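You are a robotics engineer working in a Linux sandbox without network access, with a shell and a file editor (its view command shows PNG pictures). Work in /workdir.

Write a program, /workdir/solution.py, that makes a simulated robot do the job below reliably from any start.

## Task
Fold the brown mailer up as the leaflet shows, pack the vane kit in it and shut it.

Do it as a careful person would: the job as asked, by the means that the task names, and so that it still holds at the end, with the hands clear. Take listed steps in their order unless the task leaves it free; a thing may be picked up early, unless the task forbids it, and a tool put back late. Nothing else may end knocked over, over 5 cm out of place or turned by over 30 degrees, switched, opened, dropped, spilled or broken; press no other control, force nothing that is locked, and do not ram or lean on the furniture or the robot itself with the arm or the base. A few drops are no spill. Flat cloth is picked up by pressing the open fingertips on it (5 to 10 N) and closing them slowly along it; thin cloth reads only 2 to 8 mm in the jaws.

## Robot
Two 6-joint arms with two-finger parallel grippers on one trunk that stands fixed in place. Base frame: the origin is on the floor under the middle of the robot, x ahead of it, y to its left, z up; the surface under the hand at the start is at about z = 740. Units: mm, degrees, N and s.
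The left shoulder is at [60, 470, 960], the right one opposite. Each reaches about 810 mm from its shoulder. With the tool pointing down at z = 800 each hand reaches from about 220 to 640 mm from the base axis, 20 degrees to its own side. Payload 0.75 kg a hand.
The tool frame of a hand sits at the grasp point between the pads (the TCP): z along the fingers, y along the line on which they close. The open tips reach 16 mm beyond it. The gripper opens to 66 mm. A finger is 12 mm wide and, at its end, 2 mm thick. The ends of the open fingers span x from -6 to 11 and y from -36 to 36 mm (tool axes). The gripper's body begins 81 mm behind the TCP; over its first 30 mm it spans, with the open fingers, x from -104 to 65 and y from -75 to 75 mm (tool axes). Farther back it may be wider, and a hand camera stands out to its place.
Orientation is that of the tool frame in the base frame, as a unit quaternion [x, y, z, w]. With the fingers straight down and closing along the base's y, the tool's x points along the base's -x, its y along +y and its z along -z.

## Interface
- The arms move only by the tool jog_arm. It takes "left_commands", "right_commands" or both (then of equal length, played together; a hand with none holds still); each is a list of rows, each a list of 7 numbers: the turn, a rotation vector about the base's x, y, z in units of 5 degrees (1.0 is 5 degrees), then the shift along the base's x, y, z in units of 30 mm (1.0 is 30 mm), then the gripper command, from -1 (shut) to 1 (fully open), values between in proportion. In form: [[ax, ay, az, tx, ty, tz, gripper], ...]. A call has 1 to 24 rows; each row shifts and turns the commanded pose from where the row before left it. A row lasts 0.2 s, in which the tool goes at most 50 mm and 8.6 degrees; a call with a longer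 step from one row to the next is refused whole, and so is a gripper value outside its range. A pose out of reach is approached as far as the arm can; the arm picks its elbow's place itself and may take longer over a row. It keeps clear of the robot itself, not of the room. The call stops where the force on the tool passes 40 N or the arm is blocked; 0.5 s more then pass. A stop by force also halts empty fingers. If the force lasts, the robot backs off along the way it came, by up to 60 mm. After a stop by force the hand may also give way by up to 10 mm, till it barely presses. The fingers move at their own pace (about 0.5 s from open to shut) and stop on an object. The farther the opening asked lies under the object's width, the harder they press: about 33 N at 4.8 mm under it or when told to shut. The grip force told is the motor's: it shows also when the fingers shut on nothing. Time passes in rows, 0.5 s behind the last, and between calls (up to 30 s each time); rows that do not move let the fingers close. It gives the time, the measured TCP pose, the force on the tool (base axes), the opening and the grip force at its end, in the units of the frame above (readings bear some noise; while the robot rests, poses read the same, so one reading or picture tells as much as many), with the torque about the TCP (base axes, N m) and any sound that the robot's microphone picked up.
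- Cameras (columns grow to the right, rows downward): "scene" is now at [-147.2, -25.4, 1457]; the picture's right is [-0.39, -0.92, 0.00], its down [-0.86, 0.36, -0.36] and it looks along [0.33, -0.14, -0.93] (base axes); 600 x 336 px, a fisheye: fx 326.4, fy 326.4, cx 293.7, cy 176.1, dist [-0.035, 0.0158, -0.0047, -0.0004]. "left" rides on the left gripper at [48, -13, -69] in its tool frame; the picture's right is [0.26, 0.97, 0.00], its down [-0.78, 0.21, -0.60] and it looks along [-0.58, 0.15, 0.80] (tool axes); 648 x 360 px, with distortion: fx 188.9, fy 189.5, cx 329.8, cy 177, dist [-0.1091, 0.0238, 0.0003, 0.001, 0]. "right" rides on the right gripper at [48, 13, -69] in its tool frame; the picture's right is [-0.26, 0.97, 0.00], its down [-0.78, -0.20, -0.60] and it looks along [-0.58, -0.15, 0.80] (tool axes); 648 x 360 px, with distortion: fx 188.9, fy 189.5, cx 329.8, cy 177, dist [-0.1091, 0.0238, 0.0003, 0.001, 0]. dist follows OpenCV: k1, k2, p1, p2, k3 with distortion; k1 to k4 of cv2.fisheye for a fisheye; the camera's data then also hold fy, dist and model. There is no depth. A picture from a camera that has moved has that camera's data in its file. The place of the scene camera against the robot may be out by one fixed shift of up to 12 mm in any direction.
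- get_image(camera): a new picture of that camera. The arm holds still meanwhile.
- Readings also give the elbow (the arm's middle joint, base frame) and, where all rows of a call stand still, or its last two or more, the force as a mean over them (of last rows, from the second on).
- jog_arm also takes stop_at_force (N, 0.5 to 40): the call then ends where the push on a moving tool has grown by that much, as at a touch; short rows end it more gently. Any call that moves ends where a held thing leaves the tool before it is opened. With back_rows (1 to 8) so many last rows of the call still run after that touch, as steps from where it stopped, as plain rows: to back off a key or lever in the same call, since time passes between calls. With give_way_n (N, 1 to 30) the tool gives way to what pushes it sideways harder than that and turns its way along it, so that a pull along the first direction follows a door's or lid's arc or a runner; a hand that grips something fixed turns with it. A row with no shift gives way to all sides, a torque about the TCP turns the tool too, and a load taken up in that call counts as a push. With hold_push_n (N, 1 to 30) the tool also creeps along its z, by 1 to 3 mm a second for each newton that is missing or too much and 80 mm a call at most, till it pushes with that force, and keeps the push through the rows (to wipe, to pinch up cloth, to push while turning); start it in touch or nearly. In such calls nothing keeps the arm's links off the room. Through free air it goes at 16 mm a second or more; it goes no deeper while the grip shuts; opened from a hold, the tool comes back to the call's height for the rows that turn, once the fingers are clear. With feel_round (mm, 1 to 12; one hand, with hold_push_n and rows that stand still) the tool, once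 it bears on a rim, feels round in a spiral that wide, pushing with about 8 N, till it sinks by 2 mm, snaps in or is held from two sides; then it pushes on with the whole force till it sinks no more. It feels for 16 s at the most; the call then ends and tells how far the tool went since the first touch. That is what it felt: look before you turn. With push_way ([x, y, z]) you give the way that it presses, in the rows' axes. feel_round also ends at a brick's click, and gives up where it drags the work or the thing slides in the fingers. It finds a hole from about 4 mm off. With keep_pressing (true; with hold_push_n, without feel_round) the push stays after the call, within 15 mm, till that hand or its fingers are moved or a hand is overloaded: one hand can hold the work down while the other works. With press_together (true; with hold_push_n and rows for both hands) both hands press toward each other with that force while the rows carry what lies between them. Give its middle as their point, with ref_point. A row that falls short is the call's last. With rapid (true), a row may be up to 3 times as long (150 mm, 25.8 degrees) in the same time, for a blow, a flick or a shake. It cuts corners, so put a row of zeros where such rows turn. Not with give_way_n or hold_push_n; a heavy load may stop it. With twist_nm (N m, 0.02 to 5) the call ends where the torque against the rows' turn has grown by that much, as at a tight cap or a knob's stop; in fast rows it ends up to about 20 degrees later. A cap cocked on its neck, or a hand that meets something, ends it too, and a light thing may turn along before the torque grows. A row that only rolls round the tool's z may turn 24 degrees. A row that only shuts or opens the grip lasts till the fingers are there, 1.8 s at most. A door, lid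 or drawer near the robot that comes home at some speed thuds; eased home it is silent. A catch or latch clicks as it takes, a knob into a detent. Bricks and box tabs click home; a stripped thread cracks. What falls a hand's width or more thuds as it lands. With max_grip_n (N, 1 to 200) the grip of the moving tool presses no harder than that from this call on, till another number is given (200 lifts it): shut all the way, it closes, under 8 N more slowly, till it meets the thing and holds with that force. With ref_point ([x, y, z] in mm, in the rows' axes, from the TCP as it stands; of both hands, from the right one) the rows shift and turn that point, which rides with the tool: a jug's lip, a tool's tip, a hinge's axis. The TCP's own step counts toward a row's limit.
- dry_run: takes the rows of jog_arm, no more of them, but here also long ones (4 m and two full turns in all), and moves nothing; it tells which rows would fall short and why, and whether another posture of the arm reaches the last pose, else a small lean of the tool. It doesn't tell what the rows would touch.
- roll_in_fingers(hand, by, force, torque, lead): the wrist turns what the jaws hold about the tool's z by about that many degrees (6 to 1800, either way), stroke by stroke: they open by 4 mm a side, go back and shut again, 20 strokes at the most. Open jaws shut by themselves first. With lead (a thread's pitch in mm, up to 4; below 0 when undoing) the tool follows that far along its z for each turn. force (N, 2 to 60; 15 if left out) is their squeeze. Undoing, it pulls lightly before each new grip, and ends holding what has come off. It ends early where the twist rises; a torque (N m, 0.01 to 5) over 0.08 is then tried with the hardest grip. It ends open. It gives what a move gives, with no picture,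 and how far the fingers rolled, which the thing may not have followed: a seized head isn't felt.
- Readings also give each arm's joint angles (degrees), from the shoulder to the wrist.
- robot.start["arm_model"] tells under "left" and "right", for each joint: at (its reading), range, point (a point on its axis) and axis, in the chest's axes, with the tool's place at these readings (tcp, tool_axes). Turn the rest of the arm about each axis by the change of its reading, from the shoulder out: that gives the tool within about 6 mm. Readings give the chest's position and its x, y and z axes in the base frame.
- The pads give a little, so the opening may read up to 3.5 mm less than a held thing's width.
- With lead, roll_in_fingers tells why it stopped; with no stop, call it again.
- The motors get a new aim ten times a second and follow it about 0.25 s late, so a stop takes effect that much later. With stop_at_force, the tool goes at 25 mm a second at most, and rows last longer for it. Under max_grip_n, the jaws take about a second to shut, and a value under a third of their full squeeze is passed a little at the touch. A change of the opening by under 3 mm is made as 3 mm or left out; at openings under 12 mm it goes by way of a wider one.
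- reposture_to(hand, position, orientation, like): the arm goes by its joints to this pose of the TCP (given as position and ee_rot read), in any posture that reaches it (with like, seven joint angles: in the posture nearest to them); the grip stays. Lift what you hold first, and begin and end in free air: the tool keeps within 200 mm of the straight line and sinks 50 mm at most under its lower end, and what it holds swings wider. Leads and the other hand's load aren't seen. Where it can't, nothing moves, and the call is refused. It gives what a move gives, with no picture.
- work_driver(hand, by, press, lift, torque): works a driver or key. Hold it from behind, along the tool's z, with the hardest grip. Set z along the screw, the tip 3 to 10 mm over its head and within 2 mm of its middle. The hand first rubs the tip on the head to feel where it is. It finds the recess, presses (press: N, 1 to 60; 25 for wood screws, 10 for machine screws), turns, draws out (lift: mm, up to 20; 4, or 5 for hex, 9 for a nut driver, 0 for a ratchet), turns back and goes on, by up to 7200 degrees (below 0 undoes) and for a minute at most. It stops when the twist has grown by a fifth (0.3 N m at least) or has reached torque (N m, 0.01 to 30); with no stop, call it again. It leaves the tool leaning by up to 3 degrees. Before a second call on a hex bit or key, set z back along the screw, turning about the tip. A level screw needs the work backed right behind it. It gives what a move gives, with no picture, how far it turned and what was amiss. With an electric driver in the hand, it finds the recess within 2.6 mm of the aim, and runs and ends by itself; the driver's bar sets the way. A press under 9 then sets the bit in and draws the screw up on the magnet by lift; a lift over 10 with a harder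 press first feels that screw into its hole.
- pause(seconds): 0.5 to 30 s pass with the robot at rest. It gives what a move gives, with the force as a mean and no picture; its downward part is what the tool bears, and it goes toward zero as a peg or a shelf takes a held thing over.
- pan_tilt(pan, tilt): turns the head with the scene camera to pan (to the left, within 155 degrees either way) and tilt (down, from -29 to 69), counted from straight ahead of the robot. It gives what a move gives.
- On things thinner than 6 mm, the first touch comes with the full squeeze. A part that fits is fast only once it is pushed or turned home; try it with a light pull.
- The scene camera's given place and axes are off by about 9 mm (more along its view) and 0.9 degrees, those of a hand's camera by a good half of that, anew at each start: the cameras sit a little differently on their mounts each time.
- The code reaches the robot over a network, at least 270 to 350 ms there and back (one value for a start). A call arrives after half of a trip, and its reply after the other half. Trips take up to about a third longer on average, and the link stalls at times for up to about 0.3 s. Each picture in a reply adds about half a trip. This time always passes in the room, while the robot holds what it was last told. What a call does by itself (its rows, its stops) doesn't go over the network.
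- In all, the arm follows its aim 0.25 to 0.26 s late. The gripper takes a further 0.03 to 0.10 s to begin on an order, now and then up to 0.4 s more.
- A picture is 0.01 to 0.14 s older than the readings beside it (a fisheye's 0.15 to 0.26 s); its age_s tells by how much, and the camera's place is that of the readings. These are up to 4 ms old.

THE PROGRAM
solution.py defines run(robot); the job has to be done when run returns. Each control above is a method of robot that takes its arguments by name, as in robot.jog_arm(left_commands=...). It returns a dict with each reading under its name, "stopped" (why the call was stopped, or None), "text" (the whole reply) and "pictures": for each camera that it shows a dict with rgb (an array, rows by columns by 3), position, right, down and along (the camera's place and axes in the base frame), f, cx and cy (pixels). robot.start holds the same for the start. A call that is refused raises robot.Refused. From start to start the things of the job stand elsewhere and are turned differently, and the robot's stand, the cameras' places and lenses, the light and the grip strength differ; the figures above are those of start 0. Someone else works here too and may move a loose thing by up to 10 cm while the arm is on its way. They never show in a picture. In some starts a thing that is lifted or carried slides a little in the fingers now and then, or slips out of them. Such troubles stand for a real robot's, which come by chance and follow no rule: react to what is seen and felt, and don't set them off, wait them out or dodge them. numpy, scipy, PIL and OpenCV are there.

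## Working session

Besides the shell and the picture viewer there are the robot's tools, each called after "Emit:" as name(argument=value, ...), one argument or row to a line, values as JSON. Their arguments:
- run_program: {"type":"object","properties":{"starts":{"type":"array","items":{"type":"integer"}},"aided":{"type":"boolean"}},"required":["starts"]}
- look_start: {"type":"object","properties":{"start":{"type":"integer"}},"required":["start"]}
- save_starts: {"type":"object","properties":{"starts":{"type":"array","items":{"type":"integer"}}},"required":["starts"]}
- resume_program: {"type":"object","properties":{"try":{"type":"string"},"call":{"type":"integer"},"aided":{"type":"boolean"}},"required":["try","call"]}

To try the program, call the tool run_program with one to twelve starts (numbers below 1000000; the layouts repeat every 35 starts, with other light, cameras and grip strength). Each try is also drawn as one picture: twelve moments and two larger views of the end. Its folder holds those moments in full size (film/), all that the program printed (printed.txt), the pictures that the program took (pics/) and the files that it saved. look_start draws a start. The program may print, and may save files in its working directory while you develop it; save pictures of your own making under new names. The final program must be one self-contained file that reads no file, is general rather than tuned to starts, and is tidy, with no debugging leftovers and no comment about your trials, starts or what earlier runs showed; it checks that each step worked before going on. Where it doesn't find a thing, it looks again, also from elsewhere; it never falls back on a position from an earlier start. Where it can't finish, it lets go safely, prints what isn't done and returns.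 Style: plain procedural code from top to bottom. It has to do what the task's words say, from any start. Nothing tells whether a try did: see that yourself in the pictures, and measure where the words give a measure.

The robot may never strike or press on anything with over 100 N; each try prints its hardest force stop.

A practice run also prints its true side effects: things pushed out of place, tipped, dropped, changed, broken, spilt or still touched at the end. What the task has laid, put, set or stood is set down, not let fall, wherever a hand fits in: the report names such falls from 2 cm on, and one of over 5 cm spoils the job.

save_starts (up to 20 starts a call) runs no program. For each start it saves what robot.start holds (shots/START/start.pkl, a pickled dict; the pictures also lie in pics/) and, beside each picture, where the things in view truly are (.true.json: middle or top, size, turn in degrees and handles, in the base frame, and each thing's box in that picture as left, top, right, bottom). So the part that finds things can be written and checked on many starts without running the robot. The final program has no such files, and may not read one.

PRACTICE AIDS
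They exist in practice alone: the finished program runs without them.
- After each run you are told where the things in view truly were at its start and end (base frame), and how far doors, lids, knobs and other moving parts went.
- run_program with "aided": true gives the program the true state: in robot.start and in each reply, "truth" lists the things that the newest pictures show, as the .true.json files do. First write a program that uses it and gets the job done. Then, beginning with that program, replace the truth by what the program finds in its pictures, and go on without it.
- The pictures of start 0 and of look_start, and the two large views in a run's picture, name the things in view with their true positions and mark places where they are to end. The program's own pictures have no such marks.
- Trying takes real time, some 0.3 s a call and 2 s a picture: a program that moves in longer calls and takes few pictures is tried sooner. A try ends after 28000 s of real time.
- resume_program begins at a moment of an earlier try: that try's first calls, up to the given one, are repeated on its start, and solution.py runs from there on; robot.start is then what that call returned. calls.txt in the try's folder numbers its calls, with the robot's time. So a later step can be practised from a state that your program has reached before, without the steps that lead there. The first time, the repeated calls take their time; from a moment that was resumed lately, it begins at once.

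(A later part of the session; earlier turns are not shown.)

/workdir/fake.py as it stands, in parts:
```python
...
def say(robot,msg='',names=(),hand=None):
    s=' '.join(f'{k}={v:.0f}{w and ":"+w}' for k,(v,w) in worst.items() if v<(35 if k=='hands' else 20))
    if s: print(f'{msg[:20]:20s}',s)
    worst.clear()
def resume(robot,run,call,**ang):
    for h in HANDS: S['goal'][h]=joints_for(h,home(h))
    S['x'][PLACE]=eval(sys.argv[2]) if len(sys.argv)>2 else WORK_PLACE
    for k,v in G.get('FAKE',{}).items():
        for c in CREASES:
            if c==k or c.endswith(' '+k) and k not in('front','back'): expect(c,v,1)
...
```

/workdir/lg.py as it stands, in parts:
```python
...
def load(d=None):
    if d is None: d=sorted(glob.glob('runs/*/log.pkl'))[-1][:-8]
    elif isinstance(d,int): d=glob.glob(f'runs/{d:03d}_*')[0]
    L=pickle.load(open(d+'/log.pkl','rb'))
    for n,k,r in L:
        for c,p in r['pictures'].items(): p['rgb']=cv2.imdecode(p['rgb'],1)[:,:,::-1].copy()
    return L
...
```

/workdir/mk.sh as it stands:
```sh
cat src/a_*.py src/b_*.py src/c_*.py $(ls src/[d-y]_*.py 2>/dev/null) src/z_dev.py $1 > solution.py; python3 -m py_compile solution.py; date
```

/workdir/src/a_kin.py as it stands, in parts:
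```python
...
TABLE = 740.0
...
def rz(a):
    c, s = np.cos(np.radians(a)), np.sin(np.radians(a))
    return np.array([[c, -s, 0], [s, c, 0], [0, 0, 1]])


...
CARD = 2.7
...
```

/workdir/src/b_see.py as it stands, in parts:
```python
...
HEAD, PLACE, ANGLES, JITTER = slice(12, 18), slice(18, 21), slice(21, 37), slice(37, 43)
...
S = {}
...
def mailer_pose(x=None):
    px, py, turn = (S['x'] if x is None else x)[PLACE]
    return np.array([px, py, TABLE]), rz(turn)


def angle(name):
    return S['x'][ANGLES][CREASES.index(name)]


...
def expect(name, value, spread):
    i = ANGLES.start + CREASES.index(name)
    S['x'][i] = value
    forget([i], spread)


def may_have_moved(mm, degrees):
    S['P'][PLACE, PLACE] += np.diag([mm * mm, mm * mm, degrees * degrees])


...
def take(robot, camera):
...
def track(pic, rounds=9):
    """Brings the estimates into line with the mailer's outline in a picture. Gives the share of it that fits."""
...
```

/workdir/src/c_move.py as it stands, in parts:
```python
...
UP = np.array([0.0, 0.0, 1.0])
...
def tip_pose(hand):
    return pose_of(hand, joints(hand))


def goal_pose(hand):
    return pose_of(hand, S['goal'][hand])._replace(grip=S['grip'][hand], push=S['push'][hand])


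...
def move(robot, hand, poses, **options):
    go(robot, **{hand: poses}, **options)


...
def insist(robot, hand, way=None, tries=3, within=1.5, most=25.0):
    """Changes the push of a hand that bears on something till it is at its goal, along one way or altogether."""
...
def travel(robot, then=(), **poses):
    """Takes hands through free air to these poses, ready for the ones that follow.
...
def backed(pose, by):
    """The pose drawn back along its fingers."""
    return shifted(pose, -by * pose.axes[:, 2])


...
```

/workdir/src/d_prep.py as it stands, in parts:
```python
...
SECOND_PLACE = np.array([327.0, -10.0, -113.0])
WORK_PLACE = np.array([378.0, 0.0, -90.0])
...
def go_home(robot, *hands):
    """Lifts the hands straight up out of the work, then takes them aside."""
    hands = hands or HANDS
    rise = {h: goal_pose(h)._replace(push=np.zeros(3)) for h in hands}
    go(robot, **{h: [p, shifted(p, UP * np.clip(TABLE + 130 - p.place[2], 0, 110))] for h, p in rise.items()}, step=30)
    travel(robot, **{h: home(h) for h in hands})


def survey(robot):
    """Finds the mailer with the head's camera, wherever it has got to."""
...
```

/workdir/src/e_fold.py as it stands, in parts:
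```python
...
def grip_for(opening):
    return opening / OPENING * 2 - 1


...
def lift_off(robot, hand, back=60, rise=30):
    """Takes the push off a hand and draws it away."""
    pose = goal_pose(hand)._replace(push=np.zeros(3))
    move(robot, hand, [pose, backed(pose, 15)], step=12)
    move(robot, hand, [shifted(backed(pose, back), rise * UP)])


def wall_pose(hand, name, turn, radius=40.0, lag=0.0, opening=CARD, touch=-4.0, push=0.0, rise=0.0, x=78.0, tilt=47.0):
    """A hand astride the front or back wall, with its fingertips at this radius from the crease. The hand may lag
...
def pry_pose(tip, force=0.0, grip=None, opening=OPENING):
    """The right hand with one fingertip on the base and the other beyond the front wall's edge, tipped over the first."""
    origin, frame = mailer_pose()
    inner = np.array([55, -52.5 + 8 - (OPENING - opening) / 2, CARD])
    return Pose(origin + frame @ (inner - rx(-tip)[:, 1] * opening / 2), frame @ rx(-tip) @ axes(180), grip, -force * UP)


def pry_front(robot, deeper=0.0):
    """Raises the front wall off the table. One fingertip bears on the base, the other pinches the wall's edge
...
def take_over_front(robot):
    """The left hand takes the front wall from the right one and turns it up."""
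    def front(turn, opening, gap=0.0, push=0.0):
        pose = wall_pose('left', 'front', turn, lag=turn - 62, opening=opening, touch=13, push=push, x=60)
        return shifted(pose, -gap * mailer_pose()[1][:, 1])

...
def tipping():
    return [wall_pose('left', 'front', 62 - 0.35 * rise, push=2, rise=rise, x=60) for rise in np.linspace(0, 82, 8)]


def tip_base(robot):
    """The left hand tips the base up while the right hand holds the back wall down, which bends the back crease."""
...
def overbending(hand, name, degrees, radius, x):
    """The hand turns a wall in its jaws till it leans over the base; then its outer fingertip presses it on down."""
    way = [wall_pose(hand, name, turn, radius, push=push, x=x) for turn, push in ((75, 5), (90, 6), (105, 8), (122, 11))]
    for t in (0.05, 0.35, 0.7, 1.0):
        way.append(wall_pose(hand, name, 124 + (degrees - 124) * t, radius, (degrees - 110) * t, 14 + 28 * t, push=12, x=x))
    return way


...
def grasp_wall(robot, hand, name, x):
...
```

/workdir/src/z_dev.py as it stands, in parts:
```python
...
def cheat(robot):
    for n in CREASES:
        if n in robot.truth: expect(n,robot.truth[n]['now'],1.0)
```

```bash
cd /workdir && cat src/d_prep.py src/e_fold.py src/z_dev.py e14.py e7.py
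```

```text
# ---------------------------------------------------------------- looking, pressing, sliding

FIRST_PLACE = np.array([352.0, 0.0, -145.0])
SECOND_PLACE = np.array([327.0, -10.0, -113.0])
WORK_PLACE = np.array([378.0, 0.0, -90.0])
KIT_PLACE = np.array([470.0, -330.0])


def go_home(robot, *hands):
    """Lifts the hands straight up out of the work, then takes them aside."""
    hands = hands or HANDS
    rise = {h: goal_pose(h)._replace(push=np.zeros(3)) for h in hands}
    go(robot, **{h: [p, shifted(p, UP * np.clip(TABLE + 130 - p.place[2], 0, 110))] for h, p in rise.items()}, step=30)
    travel(robot, **{h: home(h) for h in hands})


def survey(robot):
    """Finds the mailer with the head's camera, wherever it has got to."""
    for pan, tilt in ((0, 50), (20, 55), (-20, 55), (0, 50)):
        if S.get('head') != (pan, tilt):
            S['reply'], S['head'] = robot.pan_tilt(pan=pan, tilt=tilt), (pan, tilt)
        pic = take(robot, 'scene')
        may_have_moved(8, 3)
        if track(pic) > 0.65 or (find_mailer(pic) > 0.35 and track(pic) > 0.55):
            return pic
    raise Trouble('the mailer is not to be seen')


def calibrate(robot):
    """Looks at the mailer from several postures, which tells each arm's errors."""
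    for x, y, z, heading, tilt, roll in ((370, 170, 190, 50, 0, 0), (280, 150, 120, 60, 10, -50), (400, 160, 100, 90, 30, 80)):
        travel(robot, **{h: Pose(np.array([x, y * s, TABLE + z]), axes(-heading * s, tilt, roll * s), 1.0) for h, s in SIDE.items()})
        for hand in HANDS:
            pic = take(robot, hand)
            if hand not in S.setdefault('mounted', set()) and find_mount(pic):
                S['mounted'].add(hand)
            track(pic)


def press(robot, force, **poses):
    """Lowers hands from just above these poses until they bear on what is there with this force."""
    go(robot, **{h: [shifted(p, 10 * UP)] for h, p in poses.items()})
    free = {h: S['reply'][h + '_ft_force'][2] for h in poses}
    go(robot, **{h: [p, p._replace(push=-0.4 * force * UP)] for h, p in poses.items()}, step=5)
    for _ in range(3):
        short = {h: force - S['reply'][h + '_ft_force'][2] for h in poses}
        if max(np.abs(list(short.values()))) < 4:
            return
        go(robot, **{h: [p._replace(push=S['push'][h] - 0.7 * short[h] * UP)] for h, p in poses.items()}, step=5)


def fingertip(hand, place):
    """Shut fingers on a place, leaning toward their shoulder as far as the reach needs."""
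    way = place - shoulder(hand)
    tilt = np.clip((np.hypot(*way[:2]) - 480) / 4.5, 5, 45)
    return Pose(place, axes(np.degrees(np.arctan2(way[1], way[0])), tilt), -1.0)


def slide(robot, **ways):
    """Presses fingertips on the first places of their ways and draws what lies under them along."""
    ways = {h: [fingertip(h, p) for p in way] for h, way in ways.items()}
    press(robot, 15, **{h: way[0] for h, way in ways.items()})
    go(robot, **{h: [p._replace(push=S['push'][h] + 4 * unit(p.place - before.place)) for before, p in zip(way, way[1:])]
                 for h, way in ways.items()}, step=12)
    ends = {h: way[-1]._replace(place=tip_pose(h).place) for h, way in ways.items()}
    go(robot, **{h: [p, shifted(p, 30 * UP)] for h, p in ends.items()}, step=12)


def look_for_kit(robot):
    """Finds the kit on the table, with the head's camera or else with a hand's."""
    views = [None, ('right', 330, -150), ('right', 480, -200), ('right', 300, -330), ('left', 380, 130)]
    for view in views:
        if view:
            hand, x, y = view
            travel(robot, **{hand: Pose(np.array([x, y, TABLE + 240.0]), axes(-60 * SIDE[hand]), 1.0)})
        kit = find_kit(take(robot, view[0] if view else 'scene'))
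        if kit is not None:
            return kit
    raise Trouble('the vane kit is not to be seen')


def clear_table(robot):
    """Slides the kit aside, out of the way of the blank and the hands."""
    for _ in range(5):
        kit = look_for_kit(robot)
        if np.linalg.norm(kit[:2] - KIT_PLACE) < 40:
            return
        above = fingertip('right', np.r_[kit[:2], TABLE + 90])
        travel(robot, right=above._replace(grip=1.0))
        near = find_kit(take(robot, 'right'))
        if near is not None and np.linalg.norm(near[:2] - kit[:2]) < 45:
            move(robot, 'right', [fingertip('right', np.r_[near[:2], TABLE + 60])])
            way = np.linspace(near[:2], KIT_PLACE, 6)
            slide(robot, right=[np.r_[p, TABLE + KIT[2] + 2] for p in way])
        go_home(robot, 'right')
    raise Trouble('the vane kit could not be moved aside')


def stroke(start, end):
    """The ways of one or two fingertips that take the blank from one place and turn to another, or None."""
    spots = [(s * x, y) for s in (-1, 1) for x, y in ((172, 0), (115, 0), (55, -78), (45, 155), (55, 78), (0, 0))]
    ways = [np.array([np.r_[p[:2], TABLE + CARD + 1] + rz(p[2]) @ [*spot, 0] for p in np.linspace(start, end, 7)])
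            for spot in spots]
    far = {h: [np.hypot(*(w - shoulder(h))[:, :2].T).max() if w[:, 0].min() > 255 else 1e3 for w in ways] for h in HANDS}
    if abs(end[2] - start[2]) < 0.1:
        hand = min(HANDS, key=lambda h: far[h][-1])
        return {hand: ways[-1 if far[hand][-1] < 560 else np.argmin(far[hand])]}
    pairs = [((a - b)[:, 1].min(), i, j) for i, a in enumerate(ways) for j, b in enumerate(ways)
             if far['left'][i] < 600 and far['right'][j] < 600]
    apart, i, j = max(pairs, default=(0, 0, 0))
    return {'left': ways[i], 'right': ways[j]} if apart > 150 else None


def square_up(robot, place):
    """Slides and turns the blank to where both hands reach all its panels."""
    for _ in range(10):
        survey(robot)
        start = S['x'][PLACE].copy()
        off = np.r_[place[:2] - start[:2], wrap(place[2] - start[2])]
        say(robot, f'off {off}')
        if np.hypot(*off[:2]) < 10 and abs(off[2]) < 4:
            return
        turn = np.clip(off[2], -50, 50) if abs(off[2]) > 2.5 and np.hypot(*off[:2]) < 130 else 0
        end = start + [*off[:2], turn]
        ways = stroke(start, end) or stroke(start, start + [*off[:2], 0])
        travel(robot, **{h: fingertip(h, way[0] + 60 * UP) for h, way in ways.items()})
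        slide(robot, **ways)
        S['x'][PLACE] = end if len(ways) == 2 else start + [*off[:2], 0]
        may_have_moved(10, 4)
        go_home(robot, *ways)
    raise Trouble('the blank could not be brought square')




# ---------------------------------------------------------------- folding the front and the back

def grip_for(opening):
    return opening / OPENING * 2 - 1


def inward(hand):
    """The heading of a hand that reaches in from its own side of the mailer."""
    return 90.0 - 90.0 * SIDE[hand]


def lift_off(robot, hand, back=60, rise=30):
    """Takes the push off a hand and draws it away."""
    pose = goal_pose(hand)._replace(push=np.zeros(3))
    move(robot, hand, [pose, backed(pose, 15)], step=12)
    move(robot, hand, [shifted(backed(pose, back), rise * UP)])


def wall_pose(hand, name, turn, radius=40.0, lag=0.0, opening=CARD, touch=-4.0, push=0.0, rise=0.0, x=78.0, tilt=47.0):
    """A hand astride the front or back wall, with its fingertips at this radius from the crease. The hand may lag
    behind the wall's turn; its outer finger then meets the wall touch mm up from its tip. The base may rise from the back."""
    side = 1 if name == 'back' else -1
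    origin, frame = mailer_pose()
    wall, plane = [rx(side * (t - 90) - rise) for t in (turn, turn - lag)]
    crease = [-SIDE[hand] * x, 52.5, CARD / 2] + rx(-rise) @ [0, 52.5 * (side - 1), 0]
    point = crease + wall @ [0, side * CARD / 2, radius + touch] + plane @ [0, -side * opening / 2, -touch]
    grip = grip_for(opening) if opening > 12 else -1.0
    return Pose(origin + frame @ point, frame @ plane @ axes(inward(hand), tilt), grip, -push * UP)


def pry_pose(tip, force=0.0, grip=None, opening=OPENING):
    """The right hand with one fingertip on the base and the other beyond the front wall's edge, tipped over the first."""
    origin, frame = mailer_pose()
    inner = np.array([55, -52.5 + 8 - (OPENING - opening) / 2, CARD])
    return Pose(origin + frame @ (inner - rx(-tip)[:, 1] * opening / 2), frame @ rx(-tip) @ axes(180), grip, -force * UP)


def pry_front(robot, deeper=0.0):
    """Raises the front wall off the table. One fingertip bears on the base, the other pinches the wall's edge
    against it and takes it up by friction while the hand tips over. Tells whether the wall is still held."""
    travel(robot, then=[pry_pose(0), pry_pose(30)], right=shifted(pry_pose(0, grip=1.0), 60 * UP))
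    may_have_moved(3, 1)
    track(take(robot, 'right'))
    move(robot, 'right', [shifted(pry_pose(-7), 15 * UP)])
    settle(robot, 'right')
    lowest = []
    for tip, rise in ((-7, 5.3), (3, 0)):
        touch = shifted(pry_pose(tip), rise * UP)
        move(robot, 'right', [shifted(touch, 3 * UP), touch, touch._replace(push=-5 * UP)], step=5)
        now = tip_pose('right')
        lowest.append(now.place[2] - abs(now.axes[2, 1]) * OPENING / 2)
    level = -2.1 - deeper - np.degrees((lowest[1] - lowest[0] - CARD) / OPENING)
    move(robot, 'right', [pry_pose(level, 5), pry_pose(level, 15)], step=3)
    say(robot, f'level {level:.1f} {np.array(lowest)}', hand='right')
    move(robot, 'right', [pry_pose(level, 15, grip_for(53))], rest=6, max_grip_n=8)
    say(robot, f"shut {S['reply']['right_gripper_width']} {S['reply']['right_gripper_force']}", hand='right')
    move(robot, 'right', [pry_pose(level + 0.5, 15, opening=61)], rest=4)
    say(robot, f"shut {S['reply']['right_gripper_width']} {S['reply']['right_gripper_force']}", hand='right')
    move(robot, 'right', [pry_pose(tip, 13, opening=60) for tip in np.linspace(level + 3, 17, 5)], step=6)
    say(robot, f"up {S['reply']['right_gripper_width']} {S['reply']['right_gripper_force']}", S['watch'], hand='right')
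    return S['reply']['right_gripper_force'] > 3


def take_over_front(robot):
    """The left hand takes the front wall from the right one and turns it up."""
    def front(turn, opening, gap=0.0, push=0.0):
        pose = wall_pose('left', 'front', turn, lag=turn - 62, opening=opening, touch=13, push=push, x=60)
        return shifted(pose, -gap * mailer_pose()[1][:, 1])

    expect('front', 22, 3)
    travel(robot, then=tipping() + overbending('left', 'front', 145, 40, 60), left=backed(front(22, 60, 9), 55))
    move(robot, 'left', [front(22, 60, 9), front(22, 30, 6)], step=12)
    settle(robot, 'left')
    say(robot, 'round', S['watch'], hand='left')
    move(robot, 'left', [front(22, 11)], rest=3, step=6)
    say(robot, f"shut {S['reply']['left_gripper_width']}", S['watch'], hand='left')
    move(robot, 'right', [pry_pose(17, 3, 1.0, 64)], rest=3, max_grip_n=200)
    lift_off(robot, 'right', 60, 20)
    say(robot, 'off', S['watch'], hand='right')
    move(robot, 'left', [front(t, CARD + (62 - t) / 5, push=4) for t in (32, 42, 52, 62)], step=6)
    say(robot, f"shut {S['reply']['left_gripper_width']}", S['watch'], hand='left')
    expect('front', 62, 3)


def tipping():
    return [wall_pose('left', 'front', 62 - 0.35 * rise, push=2, rise=rise, x=60) for rise in np.linspace(0, 82, 8)]


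def tip_base(robot):
    """The left hand tips the base up while the right hand holds the back wall down, which bends the back crease."""
    holder = at(55, 70, CARD + 2, 180, 35, -90, 30, grip=-1.0)
    travel(robot, then=[holder], right=shifted(holder, 60 * UP))
    press(robot, 18, right=holder)
    say(robot, 'held', S['watch'], hand='right')
    S['lying'] = 'back'
    expect('back', 82, 3)
    move(robot, 'left', tipping(), step=12)
    S['reply'] = robot.pause(seconds=8)
    say(robot, 'up', S['watch'], hand='left')
    move(robot, 'left', tipping()[:3:-1], step=15)
    lift_off(robot, 'right', 30, 30)
    go_home(robot, 'right')
    S['lying'] = 'base'
    expect('back', 42, 6)
    move(robot, 'left', tipping()[3::-1], step=15)
    say(robot, 'down', S['watch'], hand='left')


def overbending(hand, name, degrees, radius, x):
    """The hand turns a wall in its jaws till it leans over the base; then its outer fingertip presses it on down."""
    way = [wall_pose(hand, name, turn, radius, push=push, x=x) for turn, push in ((75, 5), (90, 6), (105, 8), (122, 11))]
    for t in (0.05, 0.35, 0.7, 1.0):
        way.append(wall_pose(hand, name, 124 + (degrees - 124) * t, radius, (degrees - 110) * t, 14 + 28 * t, push=12, x=x))
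    return way


def overbend(robot, hand, name, degrees, x):
    """Bends the wall that is in the jaws far past upright and keeps it there, so that it stays upright afterwards."""
    move(robot, hand, overbending(hand, name, degrees, 40, x)[:2], step=10)
    say(robot, f"upright {S['reply'][hand + '_gripper_width']}", S['watch'], hand=hand)
    origin, frame = mailer_pose()
    radius = tip_pose(hand).place[2] - TABLE - CARD / 2
    S['x'][PLACE][:2] += frame[:2, 1] * (frame[:, 1] @ (tip_pose(hand).place - goal_pose(hand).place))
    way = overbending(hand, name, degrees, radius, x)
    for p in way[2:]:
        move(robot, hand, [p], step=6)
        say(robot, f"{S['reply'][hand + '_gripper_width']}", S['watch'], hand=hand)
    for _ in range(3):
        insist(robot, hand, UP, 1)
        say(robot, f"insist {S['push'][hand]}", S['watch'], hand=hand)
    S['reply'] = robot.pause(seconds=8)
    say(robot, 'held', S['watch'], hand=hand)
    expect(name, 0.7 * (degrees - 20), 5)
    move(robot, hand, [way[-2]._replace(push=-6 * UP)] + [wall_pose(hand, name, t, radius, lag, 34, x=x) for t, lag in ((110, 15), (90, 0), (72, -16))], step=10)
    say(robot, 'open', S['watch'], hand=hand)
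    lift_off(robot, hand, 50, 20)
    may_have_moved(6, 3)


def grasp_wall(robot, hand, name, x):
    first = np.clip(angle(name), 52, 90)
    astride = wall_pose(hand, name, first, x=x)._replace(grip=grip_for(44))
    travel(robot, then=overbending(hand, name, 145, 40, x), **{hand: backed(astride, 80)})
    may_have_moved(2, 1)
    print(track(take(robot, hand)))
    astride = wall_pose(hand, name, min(first, angle(name)), lag=min(angle(name) - first, 0), touch=8, x=x)
    move(robot, hand, [backed(astride, 60)._replace(grip=grip_for(44)), astride._replace(grip=grip_for(44))], step=15)
    settle(robot, hand)
    say(robot, 'round', S['watch'], hand=hand)
    move(robot, hand, [astride], rest=3)
    say(robot, f"shut {S['reply'][hand + '_gripper_width']}", S['watch'], hand=hand)
    move(robot, hand, [wall_pose(hand, name, max(first, 60), push=4, x=x)], step=8)

import pickle, copy, glob
class Log:
    def __init__(s,robot):
        s.r=robot; s.start=robot.start; s.Refused=robot.Refused; s.log=[('start',{},s.strip(robot.start))]; s.tag=''; s.n=0; s.truth={}; s.note(robot.start)
    def note(s,r):
        if 'truth' in r: s.truth=s.truth|{t['name'].replace('brown mailer ','').replace('wall top','top').replace(' wall','').replace('lid wing','wing').replace(' flap',''):t for t in r['truth']}
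    def strip(s,r):
        d={k:v for k,v in r.items() if k!='pictures'}
        d['pictures']={c:{k:(v if k!='rgb' else cv2.imencode('.png',v[:,:,::-1])[1]) for k,v in p.items()} for c,p in r.get('pictures',{}).items()}
        return d
    def __getattr__(s,n):
        def f(**k):
            st=copy.deepcopy({a:b for a,b in S.items() if a!='reply'})
            if s.log: s.log[-1][2]['after']=st
            r=getattr(s.r,n)(**k); d=s.strip(r); d['tag']=s.tag; s.n+=1; d['n']=s.n; d['S']=st; s.log.append((n,k,d)); s.note(r); return r
        return f
    def save(s):
        s.log[-1][2]['after']=copy.deepcopy({a:b for a,b in S.items() if a!='reply'})
        pickle.dump(s.log,open('log.pkl','wb'))
np.set_printoptions(precision=1,suppress=True,linewidth=170)
def resume(robot,run,call):
    L=pickle.load(open(sorted(glob.glob(f'/workdir/runs/{run:03d}_*' if isinstance(run,int) else '/workdir/runs/'+run))[-1]+'/log.pkl','rb'))
    i=[j for j,e in enumerate(L) if e[2].get('n')==call][0]
    S['lying']='base'; S.update(L[i][2]['after']); S.update({k:v for k,v in L[i][2]['S'].items() if k in ('aim','goal','lead','grip','push','sent')}); S['reply']=[e[2] for e in L[:i+1] if 'left_position' in e[2]][-1]
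    robot.log=[e for e in L[:i+1]]; robot.n=call
    for e in robot.log: e[2]['pictures']={}
def local(hand):
    o,R=mailer_pose(); return R.T@(tip_pose(hand)[0]-o)
def say(robot,msg='',names=(),hand=None):
    T=robot.truth; m=T.get('brown mailer')
    s=f'[{robot.n}] {msg} '+' '.join(f"{n}={T[n]['now']:.0f}" for n in names if n in T)
    if m: s+=" M%.0f,%.0f,%.0f,%.0f"%(*m['centre'][:2],m['yaw'],m['tilt'])
    if hand: s+=f" tip{local(hand)} lag{mailer_pose()[1].T@(tip_pose(hand)[0]-goal_pose(hand)[0])} F{S['reply'][hand+'_ft_force']}"
    print(s)
def run(robot):
    robot=Log(robot)
    try: main(robot)
    except Trouble as e: print('TROUBLE',e)
    finally: robot.save()
def cheat(robot):
    for n in CREASES:
        if n in robot.truth: expect(n,robot.truth[n]['now'],1.0)
WIDTH=0
def look(robot,names):
    go_home(robot); take(robot,'scene'); cheat(robot); survey(robot); say(robot,f"{S['x'][PLACE]} "+' '.join(f'{angle(n):.0f}' for n in names),names)
def main(robot):
    resume(robot,"044_start9",88); W=S['watch']=['front','back']
    for attempt in range(3):
        if pry_front(robot,0.3*attempt) or not robot.n: break
        move(robot, 'right', [pry_pose(17, 0, 1.0, 64)], rest=2, max_grip_n=200); lift_off(robot,'right',40,10)
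    else: return
    take_over_front(robot)
    tip_base(robot)
    overbend(robot,'left','front',145,60)
    look(robot,['front','back','lid'])
    if angle('back')<25: return
    S['watch']=['back','right back ear','right wing']
    grasp_wall(robot,'right','back',78); overbend(robot,'right','back',145,78)
    look(robot,['front','back','lid'])
def main(robot):
    start_state(robot); S['x'][PLACE]=WORK_PLACE
    go_home(robot); survey(robot); say(robot,f"found {S['x'][PLACE]}")
    calibrate(robot); say(robot,f"cal {S['x'][PLACE]}"); go_home(robot)
    clear_table(robot); say(robot,'kit '+str(robot.truth.get('vane kit',{}).get('centre')))
    square_up(robot)
    calibrate(robot); go_home(robot); survey(robot); say(robot,f"cal {S['x'][PLACE]} {S['x'][:12]} t={S['reply']['time_s']}")
    rng=np.random.default_rng(1)
    for i in range(8):
        hand=HANDS[i%2]; s=-SIDE[hand]
        p=at(s*rng.uniform(0,150),rng.uniform(-30,120),rng.uniform(30,60),heading=90+90*s,tilt=rng.uniform(25,45),roll=rng.choice([0,-90*s]),grip=1)
        travel(robot,then=[p],**{hand:shifted(p,60*UP)}); move(robot,hand,[p]); out=[]
        for k in range(4):
            out.append(tip_pose(hand).place-p.place); settle(robot,hand,0.5,1)
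        print(hand,*out); go_home(robot,hand)
```

```bash
cd /workdir && ls start0/pics v | head -80; python3 - <<'E'
import json
d=json.load(open('start0/pics/000_scene.true.json')) if __import__('os').path.exists('start0/pics/000_scene.true.json') else None
print(json.dumps(d)[:6000])
E
```

```text
start0/pics:
000_left.json
000_left.png
000_right.json
000_right.png
000_scene.json
000_scene.png

v:
e_fold_old.py
flat.png
m.png
m2.png
poses5.pkl
topall.png
null
```

View /workdir/start0/pics/000_scene.png

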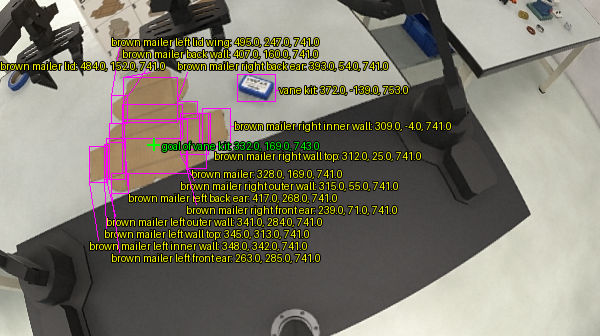

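```bash
cd /workdir && ls shots/9 shots/9/pics; python3 - <<'E'
import json,glob
f=glob.glob('shots/9/**/*scene.true.json',recursive=True)[0]
d=json.load(open(f))
for t in (d if isinstance(d,list) else d.get('things',d)):
    print(json.dumps(t)[:420])
E
cat fake.py clear.py tr.py
```

```text
shots/9:
pics
start.pkl

shots/9/pics:
000_left.json
000_left.png
000_left.true.json
000_right.json
000_right.png
000_right.true.json
000_scene.json
000_scene.png
000_scene.true.json
{"name": "brown mailer", "centre": [349.0, 27.0, 741.0], "size": [176.0, 105.0, 3.0], "yaw": -67.0, "tilt": 0, "foot_top_z": [740.0, 743.0], "box": [255, 101, 331, 151]}
{"name": "vane kit", "centre": [481.0, -197.0, 753.0], "size": [86.0, 48.0, 26.0], "yaw": -141.0, "tilt": 0, "foot_top_z": [740.0, 766.0], "box": [356, 74, 389, 104]}
{"name": "brown mailer inside", "top": [352.0, 29.0, 743.0], "size": [132.0, 78.0], "yaw": -67.0}
{"name": "brown mailer right front ear", "centre": [319.0, -102.0, 741.0], "handles": [[330.0, -117.0, 741.0]], "moves": "turns", "axis": [-0.92, -0.39, 0.0], "pivot": [308.0, -82.0, 741.0], "now": -0.0, "shut_open": [90.0, 0.0], "box": [331, 127, 353, 146]}
{"name": "brown mailer left outer wall", "centre": [304.0, 133.0, 741.0], "moves": "turns", "axis": [0.92, 0.39, 0.0], "pivot": [314.0, 108.0, 741.0], "now": -0.0, "shut_open": [90.0, 0.0], "box": [236, 119, 268, 159]}
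{"name": "brown mailer left wall top", "centre": [292.0, 160.0, 741.0], "moves": "turns", "axis": [0.92, 0.39, 0.0], "pivot": [294.0, 157.0, 741.0], "now": 0.0, "shut_open": [90.0, 0.0], "box": [235, 126, 248, 157]}
{"name": "brown mailer left back ear", "centre": [378.0, 156.0, 741.0], "handles": [[368.0, 171.0, 741.0]], "moves": "turns", "axis": [0.92, 0.39, 0.0], "pivot": [389.0, 136.0, 741.0], "now": 0.0, "shut_open": [90.0, 0.0], "box": [237, 105, 257, 123]}
{"name": "brown mailer left inner wall", "centre": [281.0, 187.0, 741.0], "handles": [[274.0, 204.0, 741.0]], "moves": "turns", "axis": [0.92, 0.39, 0.0], "pivot": [291.0, 163.0, 741.0], "now": 0.0, "shut_open": [90.0, 0.0], "box": [217, 126, 245, 163]}
{"name": "brown mailer right wall top", "centre": [405.0, -106.0, 741.0], "moves": "turns", "axis": [-0.92, -0.39, 0.0], "pivot": [404.0, -103.0, 741.0], "now": 0.0, "shut_open": [90.0, 0.0], "box": [333, 97, 351, 125]}
{"name": "brown mailer right inner wall", "centre": [416.0, -133.0, 741.0], "handles": [[424.0, -150.0, 741.0]], "moves": "turns", "axis": [-0.92, -0.39, 0.0], "pivot": [406.0, -109.0, 741.0], "now": 0.0, "shut_open": [90.0, 0.0], "box": [336, 93, 367, 124]}
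{"name": "brown mailer right outer wall", "centre": [393.0, -79.0, 741.0], "moves": "turns", "axis": [-0.92, -0.39, 0.0], "pivot": [383.0, -54.0, 741.0], "now": -0.0, "shut_open": [90.0, 0.0], "box": [316, 95, 350, 130]}
{"name": "brown mailer left front ear", "centre": [235.0, 96.0, 741.0], "handles": [[232.0, 114.0, 741.0]], "moves": "turns", "axis": [0.92, 0.39, 0.0], "pivot": [242.0, 74.0, 741.0], "now": -0.0, "shut_open": [90.0, 0.0], "box": [252, 151, 275, 166]}
{"name": "brown mailer back wall", "centre": [422.0, 58.0, 741.0], "moves": "turns", "axis": [0.39, -0.92, 0.0], "pivot": [397.0, 47.0, 741.0], "now": -0.0, "shut_open": [90.0, 0.0], "box": [251, 88, 315, 119]}
{"name": "brown mailer front wall", "centre": [276.0, -4.0, 741.0], "moves": "turns", "axis": [-0.39, 0.92, 0.0], "pivot": [300.0, 7.0, 741.0], "now": 0.0, "shut_open": [90.0, 0.0], "box": [269, 131, 339, 166]}
{"name": "brown mailer left lid wing", "centre": [456.0, 177.0, 741.0], "handles": [[460.0, 197.0, 741.0]], "moves": "turns", "axis": [0.92, 0.39, 0.0], "pivot": [461.0, 158.0, 741.0], "now": 0.0, "shut_open": [90.0, 0.0], "box": [232, 81, 254, 104]}
{"name": "brown mailer right back ear", "centre": [462.0, -42.0, 741.0], "handles": [[465.0, -60.0, 741.0]], "moves": "turns", "axis": [-0.92, -0.39, 0.0], "pivot": [455.0, -20.0, 741.0], "now": 0.0, "shut_open": [90.0, 0.0], "box": [308, 87, 329, 101]}
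"""python3 fake.py eN.py [x0]: plays main() on a perfect robot, and lists the tightest spots between say() marks."""
import sys,glob
from clear import *
import clear
G=clear.__dict__
for f in sorted(glob.glob('/workdir/src/[d-y]_*.py')): exec(open(f).read(),G)
exec(open(sys.argv[1]).read(),G)
globals().update({k:v for k,v in G.items() if k not in globals()})
worst={}
def note(k,v,what=''):
    if v<worst.get(k,(1e9,))[0]: worst[k]=(v,what)
def inspect(moving):
    C={h:cloud(goal_pose(h),S['grip'][h]) for h in HANDS}
    M=mailer_cloud(dict(zip(CREASES,S['x'][ANGLES])),4.)
    M={n:v for n,v in M.items() if v[:,2].max()>746}
    g=gaps({k:v[::2] for k,v in C['left'].items()},C['right'],40) if np.linalg.norm(goal_pose('left').place-goal_pose('right').place)<350 else []
    if g: note('hands',g[0][0],g[0][1]+'/'+g[0][2])
    for h in moving:
        q=S['goal'][h]; p,_=forward(h,q)
        note(h[0]+'.joint',min(175-abs(q[3]),175-abs(q[5]),126-q[4],q[4]+105,3*(70-q[1]),2*(q[2]-2)),str(q.round().astype(int)))
        note(h[0]+'.sing',abs(q[4])*1.5)
        for k,v in C[h].items():
            note(h[0]+'.chest',chest(v)+15,k)
            if k not in('tip','finger'): note(h[0]+'.table',v[:,2].min()-742+5,k)
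        g=gaps({k:v[::2] for k,v in C[h].items() if k not in('tip','finger')},M,20)
        if g: note(h[0]+'.box',g[0][0]+5,g[0][1]+'/'+g[0][2])
def go(robot,left=None,right=None,step=25.,rest=0,**o):
    paths={h:[goal_pose(h)]+list(p) for h,p in zip(HANDS,(left,right)) if p}
    for i in range(1,max(len(p) for p in paths.values())):
        legs={h:(p[min(i,len(p))-1],p[min(i,len(p)-1)]) for h,p in paths.items()}
        n=1+int(max(max(np.linalg.norm(b.place-a.place)/20,np.linalg.norm(rotvec(b.axes@a.axes.T))/8) for a,b in legs.values()))
        for t in np.arange(1,n+1)/n:
            for h,(a,b) in legs.items():
                want=between(a,b,t); S['goal'][h]=joints_for(h,want,S['goal'][h]); S['push'][h]=b.push
                if np.linalg.norm(goal_pose(h).place-want.place)>1: note(h[0]+'.reach',-1)
                if b.grip is not None: S['grip'][h]=b.grip if a.grip is None else a.grip+(b.grip-a.grip)*t
            inspect(paths)
    S['reply']=dict(S['reply'])
    for h in paths: S['reply'][h+'_ft_force']=-S['push'][h]*1.8; S['reply'][h+'_gripper_width']=max(33*(1+S['grip'][h]),G.get('WIDTH',0))
def reposture(robot,hand,q):
    a=S['goal'][hand].copy(); print('   reposture',hand,q.round())
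    for t in np.linspace(0,1,12): S['goal'][hand]=a+(q-a)*t; inspect([hand])
    worst.pop(hand[0]+'.sing',None)
def say(robot,msg='',names=(),hand=None):
    s=' '.join(f'{k}={v:.0f}{w and ":"+w}' for k,(v,w) in worst.items() if v<(35 if k=='hands' else 20))
    if s: print(f'{msg[:20]:20s}',s)
    worst.clear()
def resume(robot,run,call,**ang):
    for h in HANDS: S['goal'][h]=joints_for(h,home(h))
    S['x'][PLACE]=eval(sys.argv[2]) if len(sys.argv)>2 else WORK_PLACE
    for k,v in G.get('FAKE',{}).items():
        for c in CREASES:
            if c==k or c.endswith(' '+k) and k not in('front','back'): expect(c,v,1)
nop=lambda *a,**k: 1.0
class R:
    truth={}; n=0
    def __getattr__(s,n): return lambda **k: S['reply']
G.update(go=go,reposture=reposture,say=say,resume=resume,take=nop,track=nop,survey=nop,cheat=nop,insist=nop,settle=nop,square_up=nop,measure=nop,joints=lambda h:S['goal'][h],print=lambda *a:0)
G['main'](R()); say(None,'end')
for f in ('a_kin','b_see','c_move'): exec(open(f'/workdir/src/{f}.py').read())
from scipy.spatial import cKDTree
import pickle
np.set_printoptions(precision=0,suppress=True,linewidth=170)
def boot():
    class R: start=pickle.load(open('/workdir/shots/9/start.pkl','rb'))
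    globals()['reposture']=lambda r,h,q: rest_where_it_is(h)
    start_state(R); S['x'][PLACE]=[320,0,-90]
def loft(a,b,step=4.):
    # a,b: (x0,x1,y0,y1,z)
    a,b=np.array(a,float),np.array(b,float); P=[]
    n=int(abs(a[4]-b[4])/step)+2
    for i,t in enumerate(np.linspace(0,1,n)):
        x0,x1,y0,y1,z=a+(b-a)*t
        X,Y=np.meshgrid(np.linspace(x0,x1,int(abs(x1-x0)/step)+2),np.linspace(y0,y1,int(abs(y1-y0)/step)+2))
        m=np.ones(X.shape,bool)
        if 0<i<n-1: m[1:-1,1:-1]=False
        P.append(np.c_[X[m],Y[m],np.full(m.sum(),z)])
    return np.concatenate(P)
def box(x0,x1,y0,y1,z0,z1,step=6): return loft((x0,x1,y0,y1,z0),(x0,x1,y0,y1,z1),step)
BODY={'rail':box(-35,35,-75,75,-81,-115),'motor':box(-30,30,-35,35,-115,-215),'cam':box(35,66,-28,28,-66,-105),'d405':box(-104,-35,-23,23,-95,-150)}
_c={}
def parts(w):
    w=round(w)
    if w not in _c:
        h=w/2; f=np.r_[loft((-1.8,8.4,h,h+2,16),(-23,21,h+4,h+28,-48),3),loft((-23,21,h+4,h+28,-48),(-30,30,h,h+30,-81))]
        f=np.r_[f,f*[1,-1,1]]
        _c[w]=dict(tip=f[f[:,2]>-5],finger=f[f[:,2]<=-5],**BODY)
    return _c[w]
def cloud(pose,grip):
    w=33*(1+grip); return {k:(v-TIP)@pose.axes.T+pose.place for k,v in parts(w).items()}
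def mailer_cloud(ang,step=3.):
    a=np.zeros(16)
    for k,v in ang.items():
        for i,c in enumerate(CREASES):
            if c==k or c.endswith(' '+k) and k not in('front','back'): a[i]=v
    fr=panel_frames(a,S['lying']); o,M=mailer_pose(); out={}
    for n,(_,_,_,ol) in PANELS.items():
        if n not in _c:
            ol=np.array(ol,np.float32); lo,hi=ol.min(0),ol.max(0)
            G=np.stack(np.meshgrid(np.linspace(lo[0],hi[0],int((hi[0]-lo[0])/step)+2),np.linspace(lo[1],hi[1],int((hi[1]-lo[1])/step)+2)),-1).reshape(-1,2)
            _c[n]=np.array([[*g,1.35] for g in G if cv2.pointPolygonTest(ol,(float(g[0]),float(g[1])),True)>-0.5])
        R,t=fr[n]; out[n]=(_c[n]@R.T+t)@M.T+o
    return out
def gaps(A,B,lim=10):
    r=[]
    for n,b in B.items():
        T=cKDTree(b)
        for k,a in A.items():
            d=T.query(a,distance_upper_bound=lim)[0].min()
            if d<lim: r.append((round(d),k,n))
    return sorted(r)
def chest(v): return (v[:,0]-np.clip(195-(v[:,2]-850)*0.3,165,195)).min()
def okq(hand,pose):
    q=joints_for(hand,pose); p,_=forward(hand,q)
    return not(np.linalg.norm(p+pose.axes@TIP-pose.place)>1 or q[1]>64 or q[2]<20 or abs(q[3])>160 or abs(q[5])>160 or q[4]<12 or q[4]>120)
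def search(hand,cands,grip,angs,others=(),top=6,skip=()):
    T=cKDTree(np.concatenate([v for a in angs for n,v in mailer_cloud(a).items() if n not in skip and v[:,2].max()>748]+[v for o in others for v in cloud(*o).values()]))
    r=[]
    for c in cands:
        pose=at(*c)
        if not okq(hand,pose): continue
        C=cloud(pose,grip); v=np.concatenate([x[::3] for k,x in C.items() if k!='tip'])
        r.append((round(min(T.query(np.r_[v,C['tip'][::3]],distance_upper_bound=30)[0].min(),chest(v)-5,v[:,2].min()-735,30)),c))
    r.sort(key=lambda t:-t[0])
    for d,c in r[:top]: print(d,c,joints_for(hand,at(*c)))
def check(tag,hand,pose,grip,angs=(),other=None,lim=8):
    q=joints_for(hand,pose); C=cloud(pose,grip); s=''
    p,_=forward(hand,q)
    if np.linalg.norm(p+pose.axes@TIP-pose.place)>1 or q[1]>68 or q[2]<8 or abs(q[3])>165 or abs(q[5])>165 or q[4]<12 or q[4]>120: s+=' JOINTS!'
    for k,v in C.items():
        if k!='tip' and v[:,2].min()<745: s+=f' {k}-table {v[:,2].min()-740:.0f}'
        if chest(v)<8: s+=f' {k}-chest{chest(v):.0f}'
    for a in ([angs] if isinstance(angs,dict) else angs):
        s+=' '+' '.join(f'{k}/{n}:{d}' for d,k,n in gaps({k:v for k,v in C.items() if k!='tip'},mailer_cloud(a),lim)[:4])
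    if other: s+=' | '+' '.join(f'{k}/{n}:{d}' for d,k,n in gaps(C,cloud(*other),20)[:3])
    print(tag,q,s)
def draw(items,ang,out=None):
    o,M=mailer_pose(); views=[]
    for ax in ((0,1,2,1),(0,2,1,-1),(1,2,0,1)):
        im=np.full((400,500,3),255,np.uint8); P=[];Cc=[]
        for v in mailer_cloud(ang).values(): P.append(v);Cc+=[(190,140,80)]*len(v)
        for i,(pose,grip) in enumerate(items):
            for k,v in cloud(pose,grip).items(): P.append(v);Cc+=[[(40,40,40),(40,40,160)][i%2] if k not in('cam','d405') else (0,150,0)]*len(v)
        P=(np.concatenate(P)-o)@M
        for j in np.argsort(P[:,ax[2]]*ax[3]):
            u,v=int(250+P[j,ax[0]]),int((250 if ax[1]==1 else 350)-P[j,ax[1]])
            if 0<=u<499 and 0<=v<399: im[v:v+2,u:u+2]=Cc[j]
        views.append(im)
    return np.hstack(views)
boot()
import pickle,sys,glob
L=pickle.load(open(glob.glob(f'/workdir/runs/{int(sys.argv[1]):03d}_*')[0]+'/log.pkl','rb'))
a,b=int(sys.argv[2]),int(sys.argv[3]); names=sys.argv[4].split(',')
for n,k,d in L:
    if a<=d.get('n',0)<=b and 'truth' in d:
        T={t['name'].replace('brown mailer ','').replace('wall top','top').replace(' wall','').replace('lid wing','wing').replace(' flap',''):t for t in d['truth']}
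        print(d['n'],n,d.get('time_s'),{x:T[x]['now'] for x in names if x in T},d.get('left_gripper_width'),d.get('right_gripper_width'),d.get('left_ft_force'),d.get('right_ft_force'),[l for l in d['text'].splitlines() if 'sound' in l or 'click' in l])
```

```bash
cd /workdir && python3 - <<'E'
import re
s=open('src/e_fold.py').read()
a=s.index('def tipping():'); b=s.index('def tip_base')
s=s[:a]+'''def carry(robot, hand, place, turn, x):
    """The hand that holds the front wall takes the mailer along the table to another place."""
    way = []
    for S['x'][PLACE] in np.linspace(S['x'][PLACE].copy(), place, 5):
        way.append(wall_pose(hand, 'front', turn, x=x))
    move(robot, hand, way, step=10)
    may_have_moved(3, 3)


'''+s[a:]
a=s.index('def overbending('); b=s.index('def grasp_wall')
s=s[:a]+'''def overbending(hand, name, degrees, radius, x):
    """The hand turns a wall in its jaws till it leans over the base; then the wall swivels on between the fingertips."""
    way = []
    for turn in [75, 90, 105, 120] + list(np.linspace(120, degrees, 4)[1:]):
        lag = max(turn - 122, 0)
        pose = wall_pose(hand, name, turn, radius, lag, CARD + (52 - radius) * np.sin(np.radians(lag)), 0, (turn - 50) / 6, x=x)
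        way.append(pose._replace(grip=-1.0))
    return way


def overbend(robot, hand, name, degrees, x):
    """Bends the wall that is in the jaws far past upright and keeps it there, so that it stays upright afterwards."""
    move(robot, hand, overbending(hand, name, degrees, 40, x)[:2], step=10)
    say(robot, f"upright {S['reply'][hand + '_gripper_width']}", S['watch'], hand=hand)
    origin, frame = mailer_pose()
    radius = tip_pose(hand).place[2] - TABLE - CARD / 2
    S['x'][PLACE][:2] += frame[:2, 1] * (frame[:, 1] @ (tip_pose(hand).place - goal_pose(hand).place))
    way = overbending(hand, name, degrees, radius, x)
    move(robot, hand, way[2:4], step=8)
    say(robot, f"{S['reply'][hand + '_gripper_width']}", S['watch'], hand=hand)
    for p in way[4:]:
        move(robot, hand, [p], step=6, max_grip_n=16)
        say(robot, f"{S['reply'][hand + '_gripper_width']} {S['reply'][hand + '_gripper_force']}", S['watch'], hand=hand)
    for _ in range(2):
        insist(robot, hand, UP, 1, most=22)
        say(robot, f"insist {S['push'][hand]} {S['reply'][hand + '_gripper_width']}", S['watch'], hand=hand)
    S['reply'] = robot.pause(seconds=8)
    say(robot, 'held', S['watch'], hand=hand)
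    expect(name, 0.7 * (degrees - 20), 5)
    move(robot, hand, [p._replace(push=p.push / 3) for p in way[-2:1:-1]] + [wall_pose(hand, name, angle(name), radius, x=x)], step=10)
    say(robot, 'back', S['watch'], hand=hand)
    move(robot, hand, [wall_pose(hand, name, angle(name), radius, opening=34, x=x)], max_grip_n=200)
    say(robot, 'open', S['watch'], hand=hand)
    lift_off(robot, hand, 50, 20)
    may_have_moved(6, 3)


'''+s[b:]
s=s.replace("move(robot, 'right', [pry_pose(level, 15, grip_for(53))], rest=6, max_grip_n=8)","move(robot, 'right', [pry_pose(level, 15, grip_for(53))], rest=6, max_grip_n=10.5)")
open('src/e_fold.py','w').write(s)
E
cat > e14.py <<'E'
WIDTH=0
def look(robot,names):
    go_home(robot); take(robot,'scene'); cheat(robot); survey(robot); say(robot,f"{S['x'][PLACE]} "+' '.join(f'{angle(n):.0f}' for n in names),names)
def main(robot):
    resume(robot,"047_start9",105); W=S['watch']=['front','back']
    for attempt in range(3):
        if pry_front(robot,0.3*attempt) or not robot.n: break
        move(robot, 'right', [pry_pose(17, 0, 1.0, 64)], rest=2, max_grip_n=200); lift_off(robot,'right',40,10)
    else: return
    take_over_front(robot)
    go_home(robot,'right')
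    carry(robot,'left',SECOND_PLACE,62,60); print(track(take(robot,'scene'))); say(robot,f"carried {S['x'][PLACE]}",W,hand='left')
    tip_base(robot)
    carry(robot,'left',WORK_PLACE,62,60); print(track(take(robot,'scene'))); say(robot,f"carried {S['x'][PLACE]} {angle('back')}",W,hand='left')
    overbend(robot,'left','front',145,60)
    look(robot,['front','back','lid'])
    if angle('back')<25: return
    S['watch']=['back','right back ear','right wing','lid']
    grasp_wall(robot,'right','back',90); overbend(robot,'right','back',145,90)
    look(robot,['front','back','lid'])
E
python3 fake.py e14.py "[352,-3,-143]"; sh mk.sh e14.py
```

```text
level -2.1 [740. 743 r.chest=3:rail
shut 53.0 0.1        r.chest=8:rail
shut 53.0 0.1        r.chest=9:rail
up 53.0 0.1          r.chest=12:rail
round                l.joint=1:[-30  45 100 -67  60 174] l.table=14:cam
shut 0.0             l.joint=0:[-30  45 100 -67  60 175] l.table=10:cam
shut 0.0             l.joint=2:[-30  44 100 -67  60 173] l.table=17:cam
carried [ 327.  -10. l.joint=-17:[ -46   31  127 -119   39  192]
up                   l.joint=-17:[ -46   31  127 -119   39  192]
down                 l.joint=-17:[ -46   31  127 -119   39  192] r.box=6:cam/right outer
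carried [378.   0. - l.joint=-34:[ -55   30  129 -163   33  209] l.chest=6:rail
upright 0.0          l.joint=-18:[ -52   30  127 -149   29  193]
0.0 0.0              l.table=20:cam l.box=16:rail/left back ear
   reposture right [  31.   -6.  111. -124.  -84.  107.]
round                r.table=18:rail
shut 0.0             r.table=18:rail
0.0 0.1              r.table=20:cam
   reposture right [ 31.  -6. 111.   0.  75.   1.]
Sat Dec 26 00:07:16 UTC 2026
```

```bash
cd /workdir && python3 - <<'E'
s=open('src/e_fold.py').read()
a=s.index('def carry('); b=s.index('def tipping')
s=s[:a]+'''def carry(robot, hand, place):
    """The hand that holds the mailer takes it along the table to another place."""
    pose = goal_pose(hand)._replace(push=np.zeros(3))
    move(robot, hand, [taken_along(pose, p) for p in np.linspace(S['x'][PLACE], place, 5)], step=10)
    S['x'][PLACE] = place
    may_have_moved(3, 3)


'''+s[b:]
s=s.replace('''def lift_off(''','''def taken_along(pose, place):
    """The pose that goes with the mailer if that is put in another place."""
    turn = rz(place[2] - S['x'][PLACE][2])
    return pose._replace(place=np.r_[place[:2], TABLE] + turn @ (pose.place - mailer_pose()[0]), axes=turn @ pose.axes)


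def lift_off(''')
s=s.replace("""    travel(robot, then=tipping() + overbending('left', 'front', 145, 40, 60), left=backed(front(22, 60, 9), 55))""","""    later = [taken_along(p, SECOND_PLACE) for p in tipping()]
    later += [taken_along(p, WORK_PLACE) for p in overbending('left', 'front', 145, 40, 60)]
    travel(robot, then=later, left=backed(front(22, 60, 9), 55))""")
open('src/e_fold.py','w').write(s)
s=open('e14.py').read()
s=s.replace("SECOND_PLACE,62,60","SECOND_PLACE").replace("WORK_PLACE,62,60","WORK_PLACE")
open('e14.py','w').write(s)
E
python3 fake.py e14.py "[352,-3,-143]"; sh mk.sh e14.py
```

```text
level -2.1 [740. 743 r.chest=3:rail
shut 53.0 0.1        r.chest=8:rail
shut 53.0 0.1        r.chest=9:rail
up 53.0 0.1          r.chest=12:rail
   reposture left [-31.  -6. 111. 119. -66. -11.]
round                l.table=14:cam
shut 0.0             l.table=10:cam
shut 0.0             l.table=17:cam
up                   l.joint=17:[ -35   53   52  129  -88 -106]
down                 l.joint=17:[ -35   53   52  129  -88 -106] r.box=6:cam/right outer
carried [378.   0. - l.chest=6:rail
0.0 0.0              l.table=20:cam l.box=16:rail/left back ear
   reposture left [-31.  -6. 111.   0.  75.  -1.]
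   reposture right [  31.   -6.  111. -124.  -84.  107.]
round                r.table=18:rail
shut 0.0             r.table=18:rail
0.0 0.1              r.table=20:cam
   reposture right [ 31.  -6. 111.   0.  75.   1.]
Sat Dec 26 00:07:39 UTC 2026
```

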